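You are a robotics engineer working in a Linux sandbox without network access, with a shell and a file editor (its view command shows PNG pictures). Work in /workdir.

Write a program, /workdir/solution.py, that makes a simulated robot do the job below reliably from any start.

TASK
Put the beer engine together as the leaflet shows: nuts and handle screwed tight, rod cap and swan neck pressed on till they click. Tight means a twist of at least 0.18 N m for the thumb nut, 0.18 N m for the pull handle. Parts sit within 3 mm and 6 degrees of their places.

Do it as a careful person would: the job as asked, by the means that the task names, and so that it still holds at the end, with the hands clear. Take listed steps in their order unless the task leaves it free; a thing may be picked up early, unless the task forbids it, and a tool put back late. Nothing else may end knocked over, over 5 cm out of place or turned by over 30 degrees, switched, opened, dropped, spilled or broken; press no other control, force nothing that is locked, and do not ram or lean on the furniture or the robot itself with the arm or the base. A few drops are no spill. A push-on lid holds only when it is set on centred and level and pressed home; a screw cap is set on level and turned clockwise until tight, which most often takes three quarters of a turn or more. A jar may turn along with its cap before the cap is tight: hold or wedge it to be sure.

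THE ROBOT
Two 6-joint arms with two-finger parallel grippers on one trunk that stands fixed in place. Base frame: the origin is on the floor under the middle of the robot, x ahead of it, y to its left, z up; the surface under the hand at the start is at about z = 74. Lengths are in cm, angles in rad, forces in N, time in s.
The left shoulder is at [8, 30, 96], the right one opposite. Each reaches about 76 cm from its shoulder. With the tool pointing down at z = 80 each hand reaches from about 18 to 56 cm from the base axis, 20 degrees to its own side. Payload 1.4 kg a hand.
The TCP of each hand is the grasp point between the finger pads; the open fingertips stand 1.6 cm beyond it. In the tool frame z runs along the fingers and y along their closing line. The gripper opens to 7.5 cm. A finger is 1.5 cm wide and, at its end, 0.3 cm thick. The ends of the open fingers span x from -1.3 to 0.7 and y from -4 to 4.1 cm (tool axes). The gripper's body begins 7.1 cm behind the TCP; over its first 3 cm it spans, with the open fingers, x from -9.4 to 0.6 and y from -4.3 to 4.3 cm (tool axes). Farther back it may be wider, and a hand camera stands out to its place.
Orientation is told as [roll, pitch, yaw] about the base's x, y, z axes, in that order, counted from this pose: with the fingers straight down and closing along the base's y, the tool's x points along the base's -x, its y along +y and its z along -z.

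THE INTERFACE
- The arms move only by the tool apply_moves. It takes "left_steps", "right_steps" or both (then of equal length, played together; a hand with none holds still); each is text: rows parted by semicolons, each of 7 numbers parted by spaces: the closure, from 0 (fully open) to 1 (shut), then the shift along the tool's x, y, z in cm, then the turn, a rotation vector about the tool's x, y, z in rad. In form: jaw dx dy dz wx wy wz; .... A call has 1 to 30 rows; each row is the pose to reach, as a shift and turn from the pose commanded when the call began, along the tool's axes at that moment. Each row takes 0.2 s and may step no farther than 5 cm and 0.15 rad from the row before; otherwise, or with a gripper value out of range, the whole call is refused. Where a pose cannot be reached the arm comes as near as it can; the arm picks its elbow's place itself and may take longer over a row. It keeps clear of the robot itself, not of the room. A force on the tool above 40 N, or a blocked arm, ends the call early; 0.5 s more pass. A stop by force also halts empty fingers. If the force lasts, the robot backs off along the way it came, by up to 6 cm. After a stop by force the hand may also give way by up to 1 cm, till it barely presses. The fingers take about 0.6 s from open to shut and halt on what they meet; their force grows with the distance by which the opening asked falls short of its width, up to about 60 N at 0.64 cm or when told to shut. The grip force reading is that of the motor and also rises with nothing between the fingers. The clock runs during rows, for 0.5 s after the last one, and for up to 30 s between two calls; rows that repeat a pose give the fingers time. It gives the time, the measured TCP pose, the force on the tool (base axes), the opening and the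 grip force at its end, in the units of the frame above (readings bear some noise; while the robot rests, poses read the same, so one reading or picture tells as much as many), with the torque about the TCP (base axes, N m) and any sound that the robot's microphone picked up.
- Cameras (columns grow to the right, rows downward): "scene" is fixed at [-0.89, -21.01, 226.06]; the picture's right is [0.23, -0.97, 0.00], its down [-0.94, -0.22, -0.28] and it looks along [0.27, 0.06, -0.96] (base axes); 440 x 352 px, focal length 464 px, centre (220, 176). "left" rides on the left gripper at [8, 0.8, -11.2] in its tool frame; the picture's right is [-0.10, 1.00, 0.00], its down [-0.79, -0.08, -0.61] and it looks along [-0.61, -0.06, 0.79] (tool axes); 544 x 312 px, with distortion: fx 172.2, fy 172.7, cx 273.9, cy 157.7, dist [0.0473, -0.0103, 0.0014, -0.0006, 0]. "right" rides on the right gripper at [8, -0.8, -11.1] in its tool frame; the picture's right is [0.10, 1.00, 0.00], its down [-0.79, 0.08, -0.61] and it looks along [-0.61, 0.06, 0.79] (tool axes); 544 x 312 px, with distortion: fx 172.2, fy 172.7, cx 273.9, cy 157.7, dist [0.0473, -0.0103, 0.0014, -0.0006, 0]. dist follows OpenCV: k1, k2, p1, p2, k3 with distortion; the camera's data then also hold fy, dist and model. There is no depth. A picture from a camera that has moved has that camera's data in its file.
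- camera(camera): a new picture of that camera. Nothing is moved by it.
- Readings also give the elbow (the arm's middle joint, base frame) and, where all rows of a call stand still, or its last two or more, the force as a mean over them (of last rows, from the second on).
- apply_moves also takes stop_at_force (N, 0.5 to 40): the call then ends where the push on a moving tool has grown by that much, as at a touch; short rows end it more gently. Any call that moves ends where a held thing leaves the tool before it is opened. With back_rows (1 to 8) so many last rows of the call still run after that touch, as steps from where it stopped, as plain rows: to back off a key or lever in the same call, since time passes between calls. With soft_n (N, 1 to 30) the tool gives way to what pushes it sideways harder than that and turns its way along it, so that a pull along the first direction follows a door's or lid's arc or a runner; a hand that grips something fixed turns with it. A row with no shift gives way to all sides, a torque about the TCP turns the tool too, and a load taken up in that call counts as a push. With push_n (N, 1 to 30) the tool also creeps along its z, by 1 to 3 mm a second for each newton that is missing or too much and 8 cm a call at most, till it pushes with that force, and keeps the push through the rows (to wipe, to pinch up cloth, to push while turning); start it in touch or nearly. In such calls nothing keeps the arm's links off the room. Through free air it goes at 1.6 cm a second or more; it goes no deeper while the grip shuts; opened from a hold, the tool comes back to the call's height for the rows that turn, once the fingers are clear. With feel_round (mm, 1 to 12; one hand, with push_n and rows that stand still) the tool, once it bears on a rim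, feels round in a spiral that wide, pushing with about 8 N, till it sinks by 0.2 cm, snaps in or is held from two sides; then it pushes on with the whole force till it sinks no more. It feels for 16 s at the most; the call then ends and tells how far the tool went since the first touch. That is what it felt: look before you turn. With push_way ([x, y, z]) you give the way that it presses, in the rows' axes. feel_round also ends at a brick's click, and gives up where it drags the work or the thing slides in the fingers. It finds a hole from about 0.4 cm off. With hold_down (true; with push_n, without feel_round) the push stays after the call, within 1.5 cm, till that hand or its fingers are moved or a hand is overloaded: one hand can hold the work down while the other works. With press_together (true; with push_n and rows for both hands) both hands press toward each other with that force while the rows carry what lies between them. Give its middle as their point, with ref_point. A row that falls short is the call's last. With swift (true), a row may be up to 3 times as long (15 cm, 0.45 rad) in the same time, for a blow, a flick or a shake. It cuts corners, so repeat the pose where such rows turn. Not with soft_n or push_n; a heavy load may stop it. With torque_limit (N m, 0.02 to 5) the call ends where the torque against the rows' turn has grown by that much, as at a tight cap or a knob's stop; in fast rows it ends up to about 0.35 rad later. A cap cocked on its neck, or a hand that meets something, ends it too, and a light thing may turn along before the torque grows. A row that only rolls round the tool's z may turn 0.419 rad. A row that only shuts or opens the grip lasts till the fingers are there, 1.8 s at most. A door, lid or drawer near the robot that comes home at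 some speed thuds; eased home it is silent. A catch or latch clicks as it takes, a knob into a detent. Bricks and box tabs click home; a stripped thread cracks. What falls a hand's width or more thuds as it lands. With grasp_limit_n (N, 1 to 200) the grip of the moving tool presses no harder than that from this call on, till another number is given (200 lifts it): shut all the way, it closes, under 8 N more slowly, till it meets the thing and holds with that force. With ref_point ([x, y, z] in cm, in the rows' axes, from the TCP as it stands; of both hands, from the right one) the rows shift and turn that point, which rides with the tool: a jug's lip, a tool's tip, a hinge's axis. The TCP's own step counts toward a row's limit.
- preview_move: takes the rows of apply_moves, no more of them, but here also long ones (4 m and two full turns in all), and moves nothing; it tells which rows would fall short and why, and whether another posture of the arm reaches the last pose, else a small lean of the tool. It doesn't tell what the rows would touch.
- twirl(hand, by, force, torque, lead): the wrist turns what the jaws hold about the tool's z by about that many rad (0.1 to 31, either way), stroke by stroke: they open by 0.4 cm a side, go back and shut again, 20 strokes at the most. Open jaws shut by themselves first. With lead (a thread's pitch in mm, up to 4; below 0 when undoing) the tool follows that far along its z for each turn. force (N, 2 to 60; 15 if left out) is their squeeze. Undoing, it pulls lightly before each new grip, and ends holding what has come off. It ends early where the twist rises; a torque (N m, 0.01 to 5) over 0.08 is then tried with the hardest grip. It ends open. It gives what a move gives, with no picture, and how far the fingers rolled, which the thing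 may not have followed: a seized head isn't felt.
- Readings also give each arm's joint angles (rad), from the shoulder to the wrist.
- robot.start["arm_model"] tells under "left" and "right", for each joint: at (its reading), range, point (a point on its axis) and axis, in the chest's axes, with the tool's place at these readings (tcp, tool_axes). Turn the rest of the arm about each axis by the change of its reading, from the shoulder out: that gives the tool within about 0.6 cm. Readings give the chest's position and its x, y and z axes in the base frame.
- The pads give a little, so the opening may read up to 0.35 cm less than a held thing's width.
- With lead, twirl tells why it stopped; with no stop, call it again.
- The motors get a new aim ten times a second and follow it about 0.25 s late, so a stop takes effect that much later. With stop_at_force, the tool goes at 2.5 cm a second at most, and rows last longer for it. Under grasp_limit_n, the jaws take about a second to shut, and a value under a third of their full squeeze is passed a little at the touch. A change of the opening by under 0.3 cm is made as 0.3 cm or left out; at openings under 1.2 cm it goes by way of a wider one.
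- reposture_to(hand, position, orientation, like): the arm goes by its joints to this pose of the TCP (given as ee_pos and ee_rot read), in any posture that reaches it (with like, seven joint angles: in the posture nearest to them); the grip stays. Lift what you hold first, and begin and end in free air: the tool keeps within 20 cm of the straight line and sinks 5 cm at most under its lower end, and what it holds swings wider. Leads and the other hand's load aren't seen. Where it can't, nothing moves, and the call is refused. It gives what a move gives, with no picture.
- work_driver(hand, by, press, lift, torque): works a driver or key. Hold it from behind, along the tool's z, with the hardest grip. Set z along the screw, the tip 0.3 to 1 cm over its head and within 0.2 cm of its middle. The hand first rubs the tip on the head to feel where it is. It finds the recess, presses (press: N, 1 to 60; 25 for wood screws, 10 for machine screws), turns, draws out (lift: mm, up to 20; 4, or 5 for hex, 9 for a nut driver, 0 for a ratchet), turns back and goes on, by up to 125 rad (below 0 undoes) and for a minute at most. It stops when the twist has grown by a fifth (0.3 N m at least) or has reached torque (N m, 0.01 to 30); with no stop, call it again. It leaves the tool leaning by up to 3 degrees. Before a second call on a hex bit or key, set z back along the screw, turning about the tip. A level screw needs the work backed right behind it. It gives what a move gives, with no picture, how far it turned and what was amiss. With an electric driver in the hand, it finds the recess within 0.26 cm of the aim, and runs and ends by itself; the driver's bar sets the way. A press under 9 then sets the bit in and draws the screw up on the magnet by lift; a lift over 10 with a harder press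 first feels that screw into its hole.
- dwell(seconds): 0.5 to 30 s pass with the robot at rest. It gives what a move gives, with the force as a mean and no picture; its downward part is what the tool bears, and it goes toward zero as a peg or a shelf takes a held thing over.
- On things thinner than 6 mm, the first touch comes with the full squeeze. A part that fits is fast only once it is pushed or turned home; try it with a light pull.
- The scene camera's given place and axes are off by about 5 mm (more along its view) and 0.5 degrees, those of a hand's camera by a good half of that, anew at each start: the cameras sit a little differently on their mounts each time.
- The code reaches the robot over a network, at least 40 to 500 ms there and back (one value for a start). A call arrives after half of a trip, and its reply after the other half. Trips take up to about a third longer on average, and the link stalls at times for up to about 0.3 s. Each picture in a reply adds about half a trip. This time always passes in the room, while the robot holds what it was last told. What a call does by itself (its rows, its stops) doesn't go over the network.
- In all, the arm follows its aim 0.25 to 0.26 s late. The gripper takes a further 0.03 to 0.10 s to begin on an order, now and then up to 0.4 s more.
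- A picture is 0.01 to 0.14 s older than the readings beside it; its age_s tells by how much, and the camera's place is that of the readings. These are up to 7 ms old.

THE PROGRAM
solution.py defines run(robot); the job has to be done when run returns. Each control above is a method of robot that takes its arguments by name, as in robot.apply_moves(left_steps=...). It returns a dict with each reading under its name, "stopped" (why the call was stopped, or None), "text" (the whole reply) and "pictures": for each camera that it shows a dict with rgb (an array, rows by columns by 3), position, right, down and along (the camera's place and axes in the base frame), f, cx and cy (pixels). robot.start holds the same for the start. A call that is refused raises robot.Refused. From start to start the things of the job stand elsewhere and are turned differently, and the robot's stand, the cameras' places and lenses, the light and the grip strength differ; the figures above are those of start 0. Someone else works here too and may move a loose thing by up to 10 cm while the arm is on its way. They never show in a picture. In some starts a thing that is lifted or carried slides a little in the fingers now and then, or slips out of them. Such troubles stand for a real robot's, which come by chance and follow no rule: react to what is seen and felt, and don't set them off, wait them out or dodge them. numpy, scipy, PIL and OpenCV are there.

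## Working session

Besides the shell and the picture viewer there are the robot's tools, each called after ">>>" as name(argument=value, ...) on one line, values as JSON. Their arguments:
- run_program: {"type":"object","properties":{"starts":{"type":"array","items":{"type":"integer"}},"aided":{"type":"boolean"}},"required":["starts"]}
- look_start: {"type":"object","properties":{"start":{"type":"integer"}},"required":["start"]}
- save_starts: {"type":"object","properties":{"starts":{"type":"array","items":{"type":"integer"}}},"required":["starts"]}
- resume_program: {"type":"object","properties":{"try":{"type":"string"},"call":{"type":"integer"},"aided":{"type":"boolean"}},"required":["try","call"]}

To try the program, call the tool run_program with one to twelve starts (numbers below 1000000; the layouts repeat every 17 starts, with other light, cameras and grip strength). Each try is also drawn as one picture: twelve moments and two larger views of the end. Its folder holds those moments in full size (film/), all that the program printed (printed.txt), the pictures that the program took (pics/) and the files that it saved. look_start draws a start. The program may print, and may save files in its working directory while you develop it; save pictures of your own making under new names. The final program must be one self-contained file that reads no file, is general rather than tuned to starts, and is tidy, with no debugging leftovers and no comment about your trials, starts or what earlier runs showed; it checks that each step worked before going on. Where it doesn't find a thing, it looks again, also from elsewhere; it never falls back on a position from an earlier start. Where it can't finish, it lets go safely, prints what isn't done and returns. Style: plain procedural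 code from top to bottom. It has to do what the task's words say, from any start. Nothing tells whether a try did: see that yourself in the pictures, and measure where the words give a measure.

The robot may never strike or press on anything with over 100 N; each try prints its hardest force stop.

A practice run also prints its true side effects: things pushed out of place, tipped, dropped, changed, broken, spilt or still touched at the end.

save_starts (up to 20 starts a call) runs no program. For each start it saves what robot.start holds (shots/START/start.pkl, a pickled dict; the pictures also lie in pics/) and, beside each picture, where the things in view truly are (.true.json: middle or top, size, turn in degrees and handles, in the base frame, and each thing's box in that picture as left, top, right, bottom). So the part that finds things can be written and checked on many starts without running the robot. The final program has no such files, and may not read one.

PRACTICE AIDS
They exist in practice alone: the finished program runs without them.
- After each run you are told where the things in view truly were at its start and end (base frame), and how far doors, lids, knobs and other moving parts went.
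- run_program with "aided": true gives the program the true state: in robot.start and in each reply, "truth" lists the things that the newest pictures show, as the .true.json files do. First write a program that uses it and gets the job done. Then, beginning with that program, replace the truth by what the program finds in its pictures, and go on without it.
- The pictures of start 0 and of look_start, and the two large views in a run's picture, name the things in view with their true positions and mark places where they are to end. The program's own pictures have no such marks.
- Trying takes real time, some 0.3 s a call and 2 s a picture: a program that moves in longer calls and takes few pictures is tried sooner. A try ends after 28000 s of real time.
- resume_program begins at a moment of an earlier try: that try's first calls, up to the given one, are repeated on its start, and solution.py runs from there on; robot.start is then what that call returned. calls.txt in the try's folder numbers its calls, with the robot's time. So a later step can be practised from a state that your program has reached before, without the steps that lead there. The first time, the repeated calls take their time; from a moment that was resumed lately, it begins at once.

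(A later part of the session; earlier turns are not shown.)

```bash
cd /workdir && cat src/30_vision.py src/40_models.py
```

```text
# ---------------------------------------------------------------- pictures

def prepare(picture):
    """A picture with its lens, its told pose and its colour gradients."""
    rgb = cv2.GaussianBlur(picture["rgb"].astype("f4"), (0, 0), 0.7)
    tone = 16 * np.sqrt(rgb + 8)
    gx = cv2.Scharr(tone, -1, 1, 0, scale=1 / 32)
    gy = cv2.Scharr(tone, -1, 0, 1, scale=1 / 32)
    xx, xy, yy = (gx * gx).sum(2), (gx * gy).sum(2), (gy * gy).sum(2)
    grain = float(np.percentile(xx + yy, 35))
    slant = np.dstack([xx - yy, 2 * xy]) / (xx + yy + 8 * grain + 3)[..., None]
    axes = Rotation.from_matrix(np.stack([picture[k] for k in ("right", "down", "along")], 1)).as_matrix()
    return SimpleNamespace(
        rgb=rgb, gx=gx, gy=gy, grain=grain, slant=slant, size=np.array(rgb.shape[1::-1]),
        T=pose(picture["position"], axes), focal=np.float32([picture["f"], picture.get("fy", picture["f"])]),
        centre=np.float32([picture["cx"], picture["cy"]]) - 0.5, dist=np.float32(picture.get("dist", np.zeros(5))))


def lens(view, local):
    """Pixels of points given in the camera's frame; points out of sight land far outside."""
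    z = np.maximum(local[..., 2], 1e-3)
    x, y = local[..., 0] / z, local[..., 1] / z
    r = x * x + y * y
    k1, k2, p1, p2, k3 = view.dist
    gain = 1 + r * (k1 + r * (k2 + r * k3))
    bent = np.stack([x * gain + 2 * p1 * x * y + p2 * (r + 2 * x * x),
                     y * gain + p1 * (r + 2 * y * y) + 2 * p2 * x * y], -1)
    return np.where((r < 3.6)[..., None], bent * view.focal + view.centre, -999)


def project(view, points):
    camera = view.T.astype(points.dtype)
    return lens(view, (points - camera[:3, 3]) @ camera[:3, :3])


def inside(view, pixels, border=2):
    return np.all((pixels >= border) & (pixels <= view.size - 1 - border), -1)


def sample(image, pixels):
    """Image values at pixels given as rows x columns x 2."""
    return cv2.remap(image, pixels.astype("f4"), None, cv2.INTER_LINEAR)


def seen_edges(view, body, T, cover=None):
    """The edge points of a shape that this view shows: index, place, pixel and normal in the picture."""
    eye = view.T[:3, 3]
    points, tangents, real = outline(body, carry(inverse(T), [eye])[0])
    points, tangents = carry(T, points), tangents @ T[:3, :3].T
    pixels = project(view, points)
    run = project(view, points + 0.02 * tangents) - pixels
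    depth = length(points - eye)
    keep = np.flatnonzero(real & inside(view, pixels, 3) & (length(run) * depth > 0.006 * view.focal[0]))
    if len(keep):
        hits = first_hits(gather([(body, T)]), eye, points[keep], -0.02).min(0)
        if cover is not None:
            hits = np.minimum(hits, first_hits(cover, eye, points[keep], 0.1).min(0) + 0.25 / depth[keep])
        keep = keep[hits > 1 - 0.03 / depth[keep]]
    return keep, points[keep], pixels[keep], unit(run[keep]) @ np.array([[0, 1], [-1, 0]])


def find_edges(view, pixels, normals, reach):
    """Looks along each normal for the picture's edge; gives its offset in pixels and a weight."""
    offsets = np.arange(-np.ceil(2 * reach) - 1, np.ceil(2 * reach) + 2) / 2
    tangents = normals @ np.array([[0, 1], [-1, 0]])
    spots = pixels[:, None] + offsets[:, None] * normals[:, None]
    gx, gy = (sum(sample(g, spots + s * tangents[:, None]) for s in (-1, 0, 1)) / 3 for g in (view.gx, view.gy))
    across = np.sum((gx * normals[:, :1, None] + gy * normals[:, 1:, None]) ** 2, 2)
    along = np.sum((gx * tangents[:, :1, None] + gy * tangents[:, 1:, None]) ** 2, 2)
    power = np.sqrt(across)
    left, middle, right = power[:, :-2], power[:, 1:-1], power[:, 2:]
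    clear = (np.maximum(across - 3 * along, 0) / (across + 5 * view.grain + 3))[:, 1:-1]
    merit = clear * ((middle >= left) & (middle > right)) * middle ** 0.3 * np.exp(-(offsets[1:-1] / reach) ** 2)
    pick = np.arange(len(pixels)), merit.argmax(1)
    curve = np.minimum(left - 2 * middle + right, -1e-6)[pick]
    found = offsets[1:-1][pick[1]] + np.clip(0.25 * (left - right)[pick] / curve, -0.25, 0.25)
    return found, clear[pick] * (merit[pick] > 0)


def pixel_slopes(view, points, pixels, frame):
    """How the pixels move with a shift and turn of the points in the frame's axes (n x 2 x 6)."""
    axes = frame[:3, :3].T
    moves = np.concatenate([np.broadcast_to(axes[:, None], (3,) + points.shape),
                            np.cross(axes[:, None], points - frame[:3, 3])])
    return np.moveaxis(project(view, points + 1e-4 * moves) - pixels, 0, -1) / 1e-4


def agreement(view, pixels, normals, blur=0.0):
    """How well the picture's edges run across the normals at these pixels, from -1 to 1 each."""
    field = cv2.GaussianBlur(view.slant, (0, 0), blur) if blur else view.slant
    doubled = np.stack([normals[..., 0] ** 2 - normals[..., 1] ** 2, 2 * normals[..., 0] * normals[..., 1]], -1)
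    return np.sum(sample(field, pixels) * doubled, -1)


def moved(T, frame, step):
    """A pose after a shift and turn that are given in the frame."""
    return frame @ twist(step) @ inverse(frame) @ T


def refine(pairs, frame, start, reaches):
    """Moves shapes onto the edges of pictures by robust least squares.

    Each pair is a view, the solids that may hide things in it, a shape, its pose and its play. The
    unknowns x have a standard normal prior, and move the shape against that view by play @ x in the frame.
    """
    x = np.array(start, float)
    for reach in reaches:
        rows = [np.zeros((0, len(x) + 3))]
        for number, (view, cover, body, T, play) in enumerate(pairs):
            _, points, pixels, normals = seen_edges(view, body, moved(T, frame, play @ x), cover)
            if len(points):
                slope = pixel_slopes(view, points, pixels, frame @ pose((play @ x)[:3]))
                rows.append(np.column_stack([np.einsum("ni,nij->nj", normals, slope) @ play,
                                             *find_edges(view, pixels, normals, reach), [number] * len(points)]))
        rows = np.vstack(rows)
        A, (offsets, clear, owner), step = rows[:, :-3], rows[:, -3:].T, 0 * x
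        for scale in (0.7 * reach, 0.45 * reach, 0.3 * reach):
            weights = 0.6 * clear / (1 + ((offsets - A @ step) / scale) ** 2) ** 2 / max(1, reach / 2) ** 2
            known = A.T @ (A * weights[:, None]) + np.eye(len(x))
            step = np.linalg.solve(known, A.T @ (weights * offsets) - x)
        x += step
    support = np.bincount(owner.astype(int), clear * np.exp(-((offsets - A @ step) / 0.9) ** 2), len(pairs))
    counts = np.bincount(owner.astype(int), minlength=len(pairs))
    return SimpleNamespace(x=x, doubt=np.linalg.inv(known), counts=counts, scores=support / (counts + 8),
                           count=counts.sum(), score=support.sum() / (counts.sum() + 8))


def ray_play(view, body, T, frame):
    """A shift along the sight line that stands for the doubt about how large a shape looks."""
    way = carry(T, [body.edges[:, :3].mean(0)])[0] - view.T[:3, 3]
    return np.r_[0.07 * way @ frame[:3, :3] / np.ptp(body.edges[:, :3], axis=0).max(), 0, 0, 0]


def fit(sights, body, T, frame, play, tries=3, loose=False):
    """Searches the prior's range for the pose that suits the (view, cover) pairs best and refines it.

    A loose fit does not trust the shape's apparent size. The result holds the play that is left.
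    """
    play = np.diag(play)[:, np.array(play) > 0] if np.ndim(play) == 1 else play
    n, seen = play.shape[1], []
    for view, cover in sights:
        _, points, pixels, normals = seen_edges(view, body, T, cover)
        thin = slice(None, None, len(points) // 250 + 1)
        if len(points):
            seen.append((view, points[thin], normals[thin],
                         pixel_slopes(view, points[thin], pixels[thin], frame) @ play))
    starts = [np.zeros(n)]
    sway = max([np.median(length(np.einsum("ni,nij->nj", normals, slope))) for _, _, normals, slope in seen] + [0])
    if sway > 0.8 and tries > 1:
        chance = np.random.default_rng(0)
        crowd = chance.normal(0, 1.2, (900, n))
        for blur, scatter in ((min(sway / 4, 3), 0.4), (min(sway / 8, 2), 0.2), (0.7, 0)):
            moves = moved(np.eye(4), frame, crowd @ play.T)
            merit = np.hstack([agreement(view, project(view, carry(moves, points)), normals, blur)
                               for view, points, normals, _ in seen]).mean(1)
            best = crowd[np.argsort(-merit * np.exp(-0.01 * np.sum(crowd ** 2, 1)))[:60]]
            crowd = np.vstack([best, np.repeat(best, 12, 0) + chance.normal(0, scatter, (720, n))])
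        for x in best:
            apart = [np.sqrt(np.mean((seen[0][3] @ (x - other)) ** 2)) for other in starts[1:]]
            if len(starts) < tries and min(apart + [9]) > 1.5:
                starts.append(x)
    pairs = [(view, cover, body, T, np.hstack([play, np.outer(ray_play(view, body, T, frame), loose * own)]))
             for (view, cover), own in zip(sights, np.eye(len(sights)))]
    found = max((refine(pairs, frame, np.r_[x, np.zeros(len(sights))], (4, 2.5, 1.6)) for x in starts),
                key=lambda f: f.score * np.exp(-0.01 * f.x @ f.x))
    found = refine(pairs, frame, found.x, (1.6, 1.4))
    found.T, found.play = moved(T, frame, play @ found.x[:n]), play @ np.linalg.cholesky(found.doubt[:n, :n])
    return found


# ---------------------------------------------------------------- the things of the job

WHITE, RED, BLUE, GREEN, BRASS, BLACK, STEEL, GLASS, WOOD, MAROON, GREY, MOTLEY = range(12)
SIDEWAYS = spin(EX, 90 * DEG)
ROUND = spin(EZ, np.arange(72) * 5 * DEG)
POST, STUD, OUTLET, TRAY = 8.55, 4.33, -4.57, -11.35


def loop(corners):
    return [line(a, b) for a, b in zip(corners, corners[1:] + corners[:1])]


def base_shape():
    post = shift(POST)
    solids = (box(-17.45, 12.48, -5.91, 5.91, 0, 2.07, MAROON) + disc(2.25, 2.07, 3.52, STEEL, bore=0.6)
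              + box(-2.51, 2.51, -2.27, 2.27, 2.07, 2.93, BRASS, post)
              + box(-2.15, 2.15, -1.87, 1.87, 2.93, 13.4, BLACK, post)
              + box(-19.77, -17.45, -1.09, 1.09, 0, 0.2, BRASS) + box(12.48, 14.8, -1.09, 1.09, 0, 0.2, BRASS))
    marks = loop([(0, -5.96, 0.29), (6.5, -5.96, 0.29), (6.5, -5.96, 1.57), (0, -5.96, 1.57)])
    for side in (-1, 1):
        solids += disc(0.3, 2.07, 12.65, STEEL, shift(y=side * STUD))
        solids += box(-1.98, 1.98, side * 1.29, side * 1.98, 13.4, 15.91, BRASS, post)
        marks += [circle(0.49, shift(POST, side * y, 14.74) @ SIDEWAYS) for y in (1.29, 1.98)]
        for end in (-1, 1):
            corner = shift(TRAY + end * 5.15, side * 2.91)
            solids += box(0, end * 0.3, side * 0.3, -side * 1.37, 2.07, 2.69, BRASS, corner)
            solids += box(0, -end * 1.37, 0, side * 0.3, 2.07, 2.69, BRASS, corner)
    return shape(solids, marks)


def head_shape():
    solids = (box(-2.79, 2.79, -5.5, 5.5, 0.4, 1.5, BLACK) + box(-3.7, -2.79, -1.08, 1.08, 0.4, 1.5, BLACK)
              + disc(2.25, 0, 0.4, BLACK, rims=(1, 0)) + disc(1.19, 0.42, 2.58, BRASS, shift(OUTLET), bore=0.6))
    holes = [circle(0.76, shift(z=1.5))] + [circle(0.36, shift(0, side * STUD, 1.5)) for side in (-1, 1)]
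    return shape(solids, holes)


def rocker_shape():
    solids = (box(-2.15, 2.15, -1.2, 1.2, 0, 2.35, STEEL) + box(-9.75, -2.15, -0.98, 0.98, 0, 0.88, STEEL)
              + box(-0.73, 0.73, -0.73, 0.73, 2.35, 3.49, STEEL) + disc(0.27, 3.49, 5.13, STEEL))
    holes = [circle(0.46, shift(0, side * 1.2, 1.33) @ SIDEWAYS) for side in (-1, 1)]
    return shape(solids, holes + [circle(0.39, shift(-POST, 0, 0.88))])


def neck_shape():
    bow = [(3.26 * np.cos(a) - 3.26, 0, 12.82 + 3.26 * np.sin(a)) for a in np.linspace(0, np.pi, 11)]
    return shape(disc(0.87, 1.57, 3.42, STEEL) + pipe([(0, 0, 3.42)] + bow + [(-6.52, 0, 9.5)], 0.44, STEEL)
                 + disc(0.76, 8.12, 9.5, WHITE, shift(-6.52)) + disc(0.51, 0, 1.57, STEEL))


def clip_shape():
    rims = [circle(r, shift(0, y, 4.45) @ SIDEWAYS, 1.14) for r, y in ((3.46, -2.85), (3.46, -3.19), (3.2, -3.22))]
    square = loop([(-0.81, -0.81, 1.13), (0.81, -0.81, 1.13), (0.81, 0.81, 1.13), (-0.81, 0.81, 1.13)])
    oval = [s for z, r in ((3.75, 3.2), (4.45, 3.43), (5.15, 3.2))
            for y0, y1, colour in ((2.85, 3.1, BRASS), (3.1, 3.19, GREEN))
            for s in disc(r, y0, y1, colour, shift(z=z) @ SIDEWAYS)]
    return shape(disc(1.5, 0, 1.13, BRASS) + box(-1, 1, -3.19, -1.1, 0, 1.13, BRASS), rims + square, oval)


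def handle_shape():
    grip = [(1.13, 4.0), (1.09, 6.2), (1.46, 9.8), (1.82, 13.5), (1.41, 16.5)]
    knob = [(0.6, 17.45), (0.88, 18.15), (0.7, 18.7), (0.3, 19.0)]
    return shape(disc(1.48, 0, 2.05, BRASS, top=1.65) + disc(1.65, 2.05, 2.68, BRASS, top=1.18, rims=(0, 1))
                 + disc(1.18, 2.68, 4.0, BRASS, top=1.34, rims=(0, 1)) + lathe(grip, BLACK)
                 + disc(1.43, 16.5, 16.9, BRASS) + lathe(knob, BRASS))


def board_shape():
    rails = [s for x in (-8.2, -5) for s in box(x - 0.3, x + 0.3, -3.4, 3.4, 2, 2.78, WOOD)]
    return shape(box(-11, 11, -6, 6, 0, 2, WOOD) + rails + box(0, 3, 0.7, 1.5, 2, 2.37, WOOD))


def tipped(*angles):
    """The directions that point up in a round part that is tipped by these degrees."""
    return [np.array([np.sin(a * DEG), 0, np.cos(a * DEG)]) for a in angles]


def on_axis(*heights):
    return [(0, 0, z) for z in heights]


def model(body, sites, ups, spins=ROUND, squeeze=40, weight=0):
    """A kind of part.

    Sites are the places to grip it: closing line, width, worth and points. Ups are the directions
    that may point up when it lies on the table. Spins are the turns that leave it looking the same.
    """
    rests = pose(axes=[upright_to(up).T for up in ups])
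    sides = outline(body, np.array([0, 1e3, 0]))[0]
    rests[:, 2, 3] = -carry(rests, sides)[..., 2].min(1)
    return SimpleNamespace(shape=body, sites=sites, rests=rests, spins=spins, squeeze=squeeze, weight=weight, grips={},
                           middle=(sides.min(0) + sides.max(0)) / 2, span=np.ptp(sides, axis=0))


KINDS = {
    "sealing ring": model(
        shape(disc(2.9, 0, 0.5, RED, bore=2.37)),
        [(EY, 0.53, 1, [(0, y, z) for y in (-2.635, 2.635) for z in (0.55, 0.7, 0.85)])], tipped(0), squeeze=15),
    "inlet poppet": model(
        shape(disc(0.57, 0, 1.17, WHITE) + disc(1.4, 1.17, 1.52, WHITE) + disc(0.64, 1.52, 2.65, WHITE)),
        [(EY, 1.28, 1, on_axis(2.3, 2.55, 2.8)), (EY, 2.8, 0.4, on_axis(1.3, 1.6, 2)), (EY, 1.12, 0.8, on_axis(0, 0.4))],
        tipped(0, 54, 124, 180), squeeze=25),
    "pump cylinder": model(
        shape(disc(2.72, 0, 7.5, GLASS, bore=2.33)),
        [(EY, 5.44, 1, on_axis(1, 2.5, 4, 5, 6, 6.8))], tipped(0, 90), squeeze=25),
    "piston": model(
        shape(disc(2.25, 0, 1.77, WHITE) + disc(2.25, 1.77, 2.15, BLACK) + disc(2.25, 2.15, 2.5, WHITE)
              + disc(0.48, 2.5, 9.69, STEEL) + disc(0.33, 9.69, 12, STEEL)),
        [(EY, 0.96, 1, on_axis(4.5, 6, 7.5, 8.5)), (EY, 0.66, 0.7, on_axis(11.2))], tipped(0, 101)),
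    "cylinder head": model(
        head_shape(),
        [(EX, 5.58, 1, [(0, y, z) for y in (-4.2, -3.2, -2.4, 2.4, 3.2, 4.2) for z in (0.5, 0.9, 1.3)]),
         (EZ, 1.1, 0.6, [(x, y, 0.95) for x in (-2, 0, 2) for y in (-4.5, -3.3, 3.3, 4.5)])],
        [EZ, unit(np.array([-0.15, 0, -1])), -EX, EY, -EY], ROUND[:1], 55),
    "thumb nut": model(
        shape(disc(0.78, 0, 0.47, BRASS) + disc(1.3, 0.47, 1.58, BRASS, bore=0.28)),
        [(EY, 2.6, 1, on_axis(0.3, 0.7, 1.0, 1.3, 1.6))], tipped(0, 90, 180)),
    "gland bush": model(
        shape(disc(0.7, 0, 0.98, BLUE, bore=0.52) + disc(1.2, 0.98, 2.19, BLUE, bore=0.52)),
        [(EY, 2.4, 1, on_axis(0.8, 1.2, 1.6, 2.0))], tipped(0, 90, 180)),
    "rocker arm": model(
        rocker_shape(),
        [(EX, 1.46, 0.8, on_axis(3.0, 3.5, 3.8)), (EX, 4.3, 1, on_axis(1.6, 2.0, 2.4)),
         (EY, 2.4, 1, on_axis(1.2, 1.8)), (EY, 1.96, 0.7, [(-3.8, 0, z) for z in (0.4, 1.0)]),
         (EZ, 0.88, 0.6, [(-3.8, y, 0.44) for y in (-0.3, 0.3)])],
        [EZ, EY, -EY], ROUND[:1], 55),
    "rod cap": model(
        shape(disc(0.92, 0, 1.45, RED) + disc(0.92, 1.45, 1.8, RED, top=0.36, rims=(0, 0))),
        [(EY, 1.84, 1, on_axis(0.4, 0.8, 1.1, 1.4))], tipped(0, 90, 160), squeeze=55),
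    "pivot pin": model(
        shape(disc(0.39, 0, 4.35, STEEL) + disc(0.83, 4.35, 6.16, BRASS)),
        [(EY, 1.64, 1, on_axis(5.0, 5.4, 5.8)), (EY, 0.78, 0.4, on_axis(2.6))], tipped(90, 84, 180)),
    "drip catcher": model(
        shape(box(-5, 5, -2.8, 2.8, 0, 1.95, STEEL)),
        [(EY, 5.6, 1, [(x, 0, z) for x in (-3.5, -2, 0, 2, 3.5) for z in (1.3, 1.9)]),
         (EZ, 1.95, 0.6, [(x, y, 0.97) for x in (-3, 0, 3) for y in (-2, 2)])],
        [EZ, EY, -EY], ROUND[::36], 30),
    "swan neck": model(
        neck_shape(), [(axis, 0.88, 1, on_axis(6, 8.5, 11)) for axis in ROUND[:36:3, :3, 0]], [EY, -EY], ROUND[:1], 55),
    "pump clip": model(
        clip_shape(),
        [(EY, 0.34, 1, [(x, -3.02, z) for x, z in ((0, 6.9), (-1.6, 6.3), (1.6, 6.3), (-2.2, 4.7), (2.2, 4.7))]),
         (EX, 6.86, 0.4, [(0, -3.02, 4.45)]), (EX, 3.0, 0.5, on_axis(0.6, 1.2))],
        [EZ, EY, unit(np.array([0, -0.85, -0.5]))], ROUND[:1]),
    "pull handle": model(
        handle_shape(), [(EY, 3.64, 1, on_axis(13.4)), (EY, 2.88, 0.6, on_axis(16.7)), (EY, 3.3, 0.6, on_axis(1.4))],
        tipped(0, 89), squeeze=55, weight=3.8),
}
FIRM = ("cylinder head", "thumb nut", "gland bush", "rocker arm", "rod cap", "pivot pin", "pump clip")
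BASE = base_shape()
PEG_BOARD = board_shape()
PARTS_BLOCK = shape(box(-10, 10, -7.5, 7.5, 0, 2, WOOD))
SHEET = spin(EX, -27 * DEG)
# Other things: what shows of each, and the room that it takes. The leaflet is told by its foot against the table.
BYSTANDERS = [("leaflet", shape([], loop(list(carry(SHEET, [(-21, 0, 0), (21, 0, 0), (21, 0, 29.7), (-21, 0, 29.7)]))),
                                box(-21, 21, 0.1, 0.6, 0.8, 6, WHITE, SHEET) + box(-21, 21, -3, -0.8, 0.1, 0.3, GREY)),
               shape([], unseen=box(-21.5, 21.5, -0.4, 1, -1, 30, MOTLEY, SHEET) + box(-18, 18, 4, 19, 0, 7, MOTLEY))),
              ("tin", shape(disc(3.6, 0, 10.2, RED)), shape(disc(3.9, 0, 10.5, MOTLEY)))]
# What each holder holds: the part, its pose on the holder, and how deep it is sunk in it.
HOLDERS = [("parts block", PARTS_BLOCK, [("swan neck", shift(6.15, 4, 0.25), 1.8)]),
           ("peg board", PEG_BOARD, [("sealing ring", shift(-6.5, 0, 2.78), 0), ("pull handle", shift(7.5, 2, 2.15), 1.4),
                                     ("pivot pin", shift(1.55, 1.85, 2.85) @ SIDEWAYS, 0)])]
LOOSE_PARTS = ("cylinder head", "drip catcher", "pump clip", "piston", "thumb nut", "thumb nut", "gland bush", "rod cap",
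               "inlet poppet", "rocker arm", "pump cylinder")
```

```bash
cd /workdir && cat src/70_plan.py; cat dev/m_run.py
```

```text
# ---------------------------------------------------------------- planning moves

ROOM = shape([], unseen=box(-40, 160, -160, 160, TABLE - 40, TABLE, WOOD) + box(-30, 17.2, -46, 46, TABLE, 90.5, BLACK)
             + box(-30, 9.2, -17.2, 17.2, 88, 140, BLACK))


def scenery(*without):
    """The (shape, pose) pairs of everything on the table but the given things and what the hands hold."""
    skipped = [id(thing) for thing in without + tuple(arm.load for arm in world.arms)]
    return [(BASE, world.engine)] + [(thing.shape, thing.T) for thing in world.things if id(thing) not in skipped]


def keep_out(arm, T=None):
    """The room round an arm that the robot does not let the other arm enter."""
    body = gather(arm_body(arm, T))
    body.size += 2.2
    return [(body, np.eye(4))]


def obstacles(*without, arm=None):
    """What a move has to keep clear of; with an arm given, the other arm counts too."""
    return gather([(ROOM, np.eye(4))] + scenery(*without) + (keep_out(other(arm)) if arm else []))


def part_balls(body):
    """Balls, as x, y, z and radius, that cover a part."""
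    thin = body.flanks[body.flanks[:, 6] < 1]
    rims = np.vstack([outline(body, eye)[0] for eye in 1e3 * np.eye(3)[:2]])
    rims = rims[np.unique(np.round(rims / 0.9), axis=0, return_index=True)[1]]
    return np.vstack([np.column_stack([rims, np.full(len(rims), 0.1)]), thin[::3][:, [0, 1, 2, 6]]])


def clearance(arm, q, width, body, load=None, most=2.5):
    """How far the arm stays from the solids at each set of true joint angles."""
    tool = tool_at(arm, q)
    least = gaps(body, carry(tool, jaw_balls(arm, width)), arm.balls[:, 3], most)
    least = np.minimum(least, gaps(body, *limb_balls(arm, q), most))
    if load:
        balls = part_balls(load.shape)
        least = np.minimum(least, gaps(body, carry(tool @ load.in_hand, balls[:, :3]), balls[:, 3], most))
    return least


def ease(arm, T, width, body, wanted=0.6):
    """From 0 to 1, how well the tool can stand at each of the poses."""
    q = angles(arm, T)
    free = slack(arm, q)
    good, out = np.flatnonzero(free > 0.02), np.zeros(len(T))
    if len(good):
        gap = clearance(arm, q[good], np.broadcast_to(width, len(T))[good], body, most=wanted)
        out[good] = np.sqrt(np.minimum(free[good] / 0.25, 1) * np.clip((gap - 0.08) / (wanted - 0.08), 0, 1))
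    return out


def pace(A, B):
    """The way between poses, with turns counted as the distance that the hand's body goes."""
    way = untwist(inverse(A) @ B)
    return np.maximum(length(way[..., :3]), 25 * length(way[..., 3:]))


def way_points(arm, start, goal):
    """Joint angles of the start, the goal, and poses that a way between them might pass."""
    poses = [start, goal]
    for end in (start, goal):
        inward = unit((arm.home[:3, 3] - (20, 0, 0) - end[:3, 3]) * (1, 1, 0))
        poses += [pose(up * EZ + back * inward) @ end for up in (0, 4, 9, 16, 24) for back in (0, 6, 14) if up + back]
        poses += [end @ shift(z=-back) for back in (3, 7, 13)]
    chance = np.random.default_rng(1)
    for middle in between(start, goal, chance.uniform(0, 1, 40)):
        place = middle[:3, 3] + chance.uniform((-18, -12, 2), (2, 12, 28))
        poses.append(pose(place, turn(chance.normal(0, 0.2, 3)) @ middle[:3, :3]))
    return angles(arm, np.array(poses + [arm.home]))


def route(arm, goal, width, caution=0.2):
    """Tool poses, one for each row, along a way to the goal that keeps clear; None if there is none.

    The gap that is kept grows by the caution for each centimetre away from the start and the goal.
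    """
    body, q = obstacles(arm=arm), way_points(arm, now(arm), goal)
    if slack(arm, q[1]) < 0 or clearance(arm, q[1:2], width, gather(keep_out(other(arm))))[0] < 1:
        return None
    q = np.vstack([q[:2], q[2:][slack(arm, q[2:]) > 0.03]])
    gap = clearance(arm, q, width, body, arm.load)
    ends = tool_at(arm, q[:2])

    def needed(T):
        away = [np.maximum(pace(T, end) - 3, 0) for end in ends]
        return np.min([np.minimum(min(gap[k], 1) - 0.15 + caution * away[k], 2) for k in (0, 1)], 0)

    q = q[gap >= needed(tool_at(arm, q))]
    poses = tool_at(arm, q)
    far = pace(np.repeat(poses, len(q), 0), np.tile(poses, (len(q), 1, 1))).reshape(len(q), -1)
    cost, legs = far + 6, {}
    while True:
        total, before = dijkstra(cost, indices=1, return_predecessors=True)
        if np.isinf(total[0]):
            return route(arm, goal, width, 0.06) if caution > 0.1 else None
        chain = [0]
        while chain[-1] != 1:
            chain.append(before[chain[-1]])
        for i, j in zip(chain, chain[1:]):
            if (i, j) not in legs:
                passed = np.linspace(q[i], q[j], int(far[i, j] / 0.9) + 3)
                legs[i, j] = tool_at(arm, passed), clearance(arm, passed, width, body, arm.load)
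                if np.any(legs[i, j][1] < needed(legs[i, j][0])):
                    cost[i, j] = cost[j, i] = np.inf
                    break
        else:
            return np.concatenate([paced(*legs[leg], arm.load) for leg in zip(chain, chain[1:])])


def paced(poses, gap, loaded):
    """Picks rows from closely spaced poses, the shorter the nearer they come to things."""
    step = np.clip(1.2 + 1.3 * gap[1:], 1.2, 3.2 if loaded else 4.4)
    time = np.r_[0, np.cumsum(pace(poses[:-1], poses[1:]) / step + 1e-6)]
    n = int(time[-1]) + 1
    return poses[np.unique(np.searchsorted(time, np.arange(1, n + 1) / n * time[-1] - 1e-9))]


def follow(arm, rows):
    """Runs along a route; tells whether the tool got to its end."""
    arm.lag = np.zeros(6)
    send(arm, rows)
    resync(arm)
    return pace(now(arm), rows[-1]) < 3


def travel(arm, goal, width=None):
    """Takes the tool to a pose by a way that keeps clear, and sets the opening of an empty hand."""
    for _ in range(3):
        rows = route(arm, goal, arm.width if width is None else max(width, arm.width))
        if rows is not None:
            arm.jaw = arm.jaw if width is None else 1 - width / OPEN
            if follow(arm, rows):
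                return
        park(other(arm))
    raise Trouble(f"no clear way for the {arm.side} arm")


def park(arm):
    """Takes an arm out of the way, high at its own side; tells whether it is there."""
    goal = pose((24, 38 * SIDE[arm.side], 106), turn(0.4 * SIDE[arm.side] * EZ) @ turn(-0.3 * EY) @ DOWN)
    if pace(now(arm), goal) < 3:
        return True
    rows = route(arm, goal, arm.width)
    return rows is not None and follow(arm, rows)


# ---------------------------------------------------------------- planning grips

def narrow(score, check):
    """Lowers each positive score to what the check gives for its index."""
    alive = np.flatnonzero(score > 0)
    if len(alive):
        score[alive] = np.minimum(score[alive], check(alive))
    return score


def stands(arm, part, places, G, widths, rise, wider, thin=1, sweep=1):
    """For each place of the part and each grip, how well the hand can hold it there and bring it there.

    Rise is the shift by which the part leaves its place, the jaws open by wider to let go, and the sweep
    counts the spins through which the hand should be free to turn it clockwise. Gives the scores, the tool
    poses, and the shifts by which the open hand backs off, each for the best spin of the part.
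    """
    spins = part.kind.spins[::thin] if len(part.kind.spins) > 2 else part.kind.spins
    grid = (len(places), len(G), len(spins))
    tools = (places[:, None, None] @ spins @ G[:, None]).reshape(-1, 4, 4)
    place, grip, _ = np.unravel_index(np.arange(len(tools)), grid)
    shut, wide, around = widths[grip], np.minimum(widths[grip] + wider, OPEN), obstacles(part)
    corners = [(0, 0, 1.4), (-9, 4, -7), (-9, -4, -7), arm.mount[:3, 3], (0, 0, -16)]
    score = 1.0 * (carry(tools, corners)[..., 2].min(1) > TABLE)
    narrow(score, lambda i: ease(arm, tools[i], wide[i], around))
    score = np.minimum.accumulate([np.roll(score.reshape(grid), k, 2) for k in range(sweep)]).mean(0).ravel()
    for share in np.linspace(1, 0, int(length(rise) / 1.5) + 1, endpoint=False):
        narrow(score, lambda i: ease(arm, pose(share * rise) @ tools[i], shut[i], around))

    def backing(i, way):
        backed = pose(way[i]) @ tools[i]
        local = carry(inverse(places[place[i]]) @ backed, jaw_balls(arm, wide[i]))
        return ease(arm, backed, wide[i], around) * (gaps(part.shape, local, arm.balls[:, 3], 0.2) > 0.12)

    backs = np.stack([-3.5 * tools[:, :3, 2], 3.5 * unit(EZ - 0.4 * tools[:, :3, 2])])
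    ways = np.stack([score, 0.95 * score])
    for scores, back in zip(ways, backs):
        for share in (1, 0.25, 0.6):
            narrow(scores, lambda i: backing(i, share * back))
    roomy = ways.max(0) * (1 + 0.05 * np.clip(slack(arm, angles(arm, tools)), 0, 1))
    best = roomy.reshape(grid).argmax(2) + grid[2] * np.arange(grid[0] * grid[1]).reshape(grid[:2])
    return roomy[best], tools[best], backs[ways.argmax(0)[best], best]


def seat_stands(arm, part, step, G, widths):
    """Like stands, for each way in which the part may lean as it comes to its seat."""
    seats = world.engine @ step.seat @ step.leans
    score, tools, backs = stands(arm, part, seats, G, widths, (step.entries[0] + 1.5) * way_out(step), step.wider,
                                 sweep=step.sweep)
    askew = length(untwist((step.leans[:, None] @ part.kind.spins).reshape(-1, 4, 4))[:, 3:]).reshape(len(seats), -1)
    return score * (1 - askew.min(1, keepdims=True) / (25 * DEG)), tools, backs


def way_out(step):
    return (world.engine @ step.seat)[:3, 2]


def free_spots(part):
    """Places on the table, left, middle and right, with the most room for putting a part down."""
    body, spots = gather(scenery(part)), []
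    for y in (24, 0, -24):
        grid = np.array([(x, y + dy, TABLE + 1.5) for x in range(31, 50, 2) for dy in range(-12, 13, 2)])
        room = gaps(body, grid[:, None], 0, 12) - length(part.kind.span[:2]) / 2
        best = np.argmax(np.minimum(room, 5) - 0.08 * length(grid[:, :2] - (39, y)))
        if room[best] > 1:
            spots.append((*grid[best, :2], TABLE))
    return spots


def table_places(part):
    """The poses in which a part may be put down, and how steady each is."""
    kind, places, steady = part.kind, [], []
    for spot in free_spots(part):
        for number, rest in enumerate(kind.rests):
            upright = len(kind.spins) > 2 and abs(rest[2, 2]) > 0.99
            for yaw in ROUND[::72 if upright else 4]:
                places.append(pose(spot) @ yaw @ pose(-(rest @ pose(kind.middle))[:3, 3] * (1, 1, 0)) @ rest)
                steady.append(0.5 if number else 1)
    if not places:
        raise Trouble(f"no room to put the {part.name} down")
    return np.array(places), np.array(steady)[:, None]


def plan_move(part, step):
    """The next move of a part toward its seat: straight there, or to a spot where it can be gripped anew."""
    options, values = [], {}
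    for arm in world.arms:
        G, widths, worth = grips(part.kind, arm)
        for failed in part.failures:
            worth = worth * (1 - 0.6 * (failed.arm is arm) * np.exp(-(pace(G, failed.G) / 6) ** 2))
        take = [column[0] for column in stands(arm, part, part.T[None], G, widths, part.lift, 1.4)]
        score, tools, backs = seat_stands(arm, part, step, G, widths)
        values[arm.side] = take, (score * worth).max(0), worth
        score = score * worth * take[0]
        best = np.unravel_index(score.argmax(), score.shape)
        options.append((score[best], arm, best[1], tools[best], backs[best], True))
    ideal = max(seated.max() for _, seated, _ in values.values())
    if max(option[0] for option in options) < 0.35 * ideal:
        options += detours(part, values)
    score, arm, grip, tool, back, final = max(options, key=lambda option: option[0])
    if score <= 0:
        raise Trouble(f"no grip brings the {part.name} to its place")
    take, (G, widths, _) = values[arm.side][0], grips(part.kind, arm)
    return SimpleNamespace(arm=arm, grip=grip, width=widths[grip], take=take[1][grip], approach=take[2][grip],
                           place=tool @ inverse(G[grip]), G=G[grip], back=back, final=final, score=score)


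def detours(part, values):
    """For each arm, the best move to a spot on the table from where one or two more moves reach the seat."""
    (places, steady), tables = table_places(part), []
    for arm in world.arms:
        (take, seated, worth), (G, widths, _) = values[arm.side], grips(part.kind, arm)
        chosen = np.unique([np.argsort(-score)[:90] for score in (take[0] * worth, seated)])
        chosen = np.union1d(chosen, np.random.default_rng(2).permutation(np.flatnonzero(worth > 0.5))[:60])
        score, tools, backs = stands(arm, part, places, G[chosen], widths[chosen], 2.5 * EZ, 1.2, 3)
        tables.append((arm, chosen, score * steady, tools, backs))
    onward = np.max([(score * values[arm.side][1][chosen]).max(1) for arm, chosen, score, _, _ in tables], 0)
    further = [(score * (score * onward[:, None]).max(0) * values[arm.side][2][chosen]).max(1)
               for arm, chosen, score, _, _ in tables]
    onward, options = np.maximum(onward, 0.4 * np.max(further, 0)), []
    for arm, chosen, score, tools, backs in tables:
        take, _, worth = values[arm.side]
        total = 0.5 * score * onward[:, None] * np.sqrt(take[0] * worth)[chosen]
        best = np.unravel_index(total.argmax(), total.shape)
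        options.append((total[best], arm, chosen[best[1]], tools[best], backs[best], False))
    return options


# ---------------------------------------------------------------- planning looks

def viewpoints(arm, focus, ranges, heights, body, rolls=(0,)):
    """Tool poses that keep clear and show the focus beside the fingers, and the camera's places in them."""
    around, up, far, aside, below, roll = (a.ravel() for a in np.meshgrid(
        np.arange(-120, 121, 12) * DEG, np.array(heights) * DEG, ranges, np.array([-40, -20, 0, 20, 40]) * DEG,
        np.array([12, 28]) * DEG, np.array(rolls) * DEG))
    eyes = focus - far[:, None] * np.stack([np.cos(around) * np.cos(up), np.sin(around) * np.cos(up), -np.sin(up)], 1)
    tools = spin(EZ, around + aside) @ spin(EY, up - below - 53 * DEG) @ pose(axes=DOWN) @ spin(EZ, roll)
    tools[:, :3, 3] = eyes - tools[:, :3, :3] @ arm.mount[:3, 3]
    u, v, depth = carry(inverse(tools @ arm.mount), [focus])[:, 0].T
    q = angles(arm, tools)
    good = np.flatnonzero((np.abs(u) < 1.05 * depth) & (v > -0.65 * depth) & (v < -0.1 * depth) & (slack(arm, q) > 0.08))
    good = good[clearance(arm, q[good], OPEN, body, most=2.5) >= 2.4] if len(good) else good
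    return tools[good], eyes[good]


def cover(view, *without):
    """The solids that may hide things in a view."""
    loads = [(arm.load.shape, now(arm) @ arm.load.in_hand) for arm in world.arms
             if arm.load and not any(arm.load is thing for thing in without)]
    body = gather(view.hands + loads + scenery(*without)[any(thing is BASE for thing in without):])
    return subset(body, body.colour != GLASS)


def landmark(view, *without):
    """The base and the parts that sit firm on it, as the solids that may hide them in a view and as one shape."""
    parts = [thing for thing in world.things if thing.placed and thing.name in FIRM and not any(thing is w for w in without)]
    return cover(view, BASE, *parts), merge([(BASE, np.eye(4))] + [(p.shape, inverse(world.engine) @ p.T) for p in parts])


def in_picture(arm, tools, points):
    """For each tool pose, which of the points the hand's camera shows beside the fingers."""
    u, v, depth = np.moveaxis(carry(inverse(tools @ arm.mount), points), -1, 0)
    return (np.abs(u) < 1.4 * depth) & (v > -0.8 * depth) & (v < 0.05 * depth)


def post_watcher(arm, part, places, worker_poses):
    """Takes an arm to where its camera sees the foot of a part, at each of its places, from the working hand's side."""
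    worker = other(arm)
    working = [solid for tool in worker_poses for solid in keep_out(worker, tool)] + [(part.shape, T) for T in places]
    foot = part.shape.edges[:, :3][part.shape.edges[:, 2] < part.shape.edges[:, 2].min() + 2.6]
    points = carry(places, foot[::len(foot) // 40 + 1])
    focus = points.mean((0, 1))
    tools, eyes = viewpoints(arm, focus, (15, 19, 24, 30, 38), (8, 20, 33, 48),
                             gather([(obstacles(part), np.eye(4))] + working))
    eyes, index = np.unique(eyes.round(3), axis=0, return_inverse=True)
    worth = (0.1 + length(np.cross(unit(focus - eyes), unit(focus - (worker_poses[0] @ worker.mount)[:3, 3]))) ** 2)
    for spots, tool in zip(points, worker_poses):
        hiding = gather(scenery(part) + arm_body(worker, tool))
        hiding = subset(hiding, hiding.colour != GLASS)
        worth *= np.array([0.1 + np.mean(first_hits(hiding, eye, spots).min(0) > 0.97) for eye in eyes]) ** 2
    worth = (worth / length(focus - eyes))[index.ravel()] * (1 - 0.002 * np.minimum(pace(tools, now(arm)), 100))
    worth *= in_picture(arm, tools, points.reshape(-1, 3)).mean(1) ** 2
    worth *= 0.05 + np.minimum(in_picture(arm, tools, carry(world.engine, BASE.edges[::20, :3])).mean(1), 0.6)
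    for best in np.argsort(-worth)[:30:6]:
        rows = route(arm, tools[best], OPEN)
        if rows is not None:
            arm.jaw = 0.0
            if follow(arm, rows):
                return
    raise Trouble(f"no view of the {part.name} from the side")
# dev main: RESUME=None or checkpoint glob; TRUTH = use true places instead of the finder
import builtins
def print(*a, **k):
    if 'file' in k: return builtins.print(*a, **k)
    note('PRINT', *a); builtins.print(DEV.n, *a)
if TRUTH:
    def find_engine(views, scene):
        DEV.scene = scene
        return pose((*BOSS[int(os.getcwd().split("start")[-1]) % 17], 74)) @ spin(EZ, -90 * DEG)
    def find_things(views):
        keep('survey', views=views, scene=DEV.scene)
        world.things = things_of([t for ts in DEV.truth.values() for t in ts])
    def find_again(part, step):
        views = survey(table_views); learn_from(views)
        keep('resurvey', views=views, part=part, k=[s is step for s in STEPS].index(True))
        ts = [t for t in DEV.truth[part.name] if not any(o is not part and o.name == part.name and length(centre_of(o)[:3, 3] - t['centre']) < 1.5 for o in world.things)]
        t = ts[0]; note('TRUE', t)
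        if part.placed or (t['tilt'] > 10 and part.name != 'pivot pin') or t['centre'][2] > 78 and part.name not in ('piston', 'swan neck', 'pull handle'): raise SystemError('stub cannot')
        part.T = true_T(t)
_recover = recover
def recover(part, step):
    keep('trouble', k=[s is step for s in STEPS].index(True), part=part); _recover(part, step)
_insert = insert
def insert(part, step, move):
    k = [s is step for s in STEPS].index(True)
    keep(f'brought {k}', k=k, part=part); gap = _insert(part, step, move); note('SEATED', part.name, round(gap, 2), eng(part.T)); return gap
def run(robot):
    try:
        first = 0
        if robot.start['t'] > 0:
            d = thaw(glob.glob('/workdir/runs/' + RESUME)[0], robot); first = d.get('k', 13)
            if 'part' in d:
                part, step = d['part'], STEPS[first]; step.support = named(step.on)
                if 'trouble' in RESUME or 'resurvey' in RESUME: recover(part, step)
                carry_out(step, part); first += 1
        else:
            begin(robot); keep_truth(robot.start); get_bearings()
            note('calibrated', len(world.sightings), 'engine', world.engine[:3, 3], np.degrees(heading(world.engine)), [(np.degrees(a.offsets), a.base[:3, 3]) for a in world.arms])
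        for k in range(first, 15 if first else LAST + 1):
            keep(f'before {k}', k=k); note('STEP', k, STEPS[k].name)
            carry_out(STEPS[k], next(t for t in world.things if t.name == STEPS[k].name and not t.placed))
        print('done')
    except Trouble as e:
        print('STOP', e)
    except Exception:
        note(traceback.format_exc()); builtins.print(traceback.format_exc().strip().split("\n")[-1][:150]); return
    clear_hands()
```

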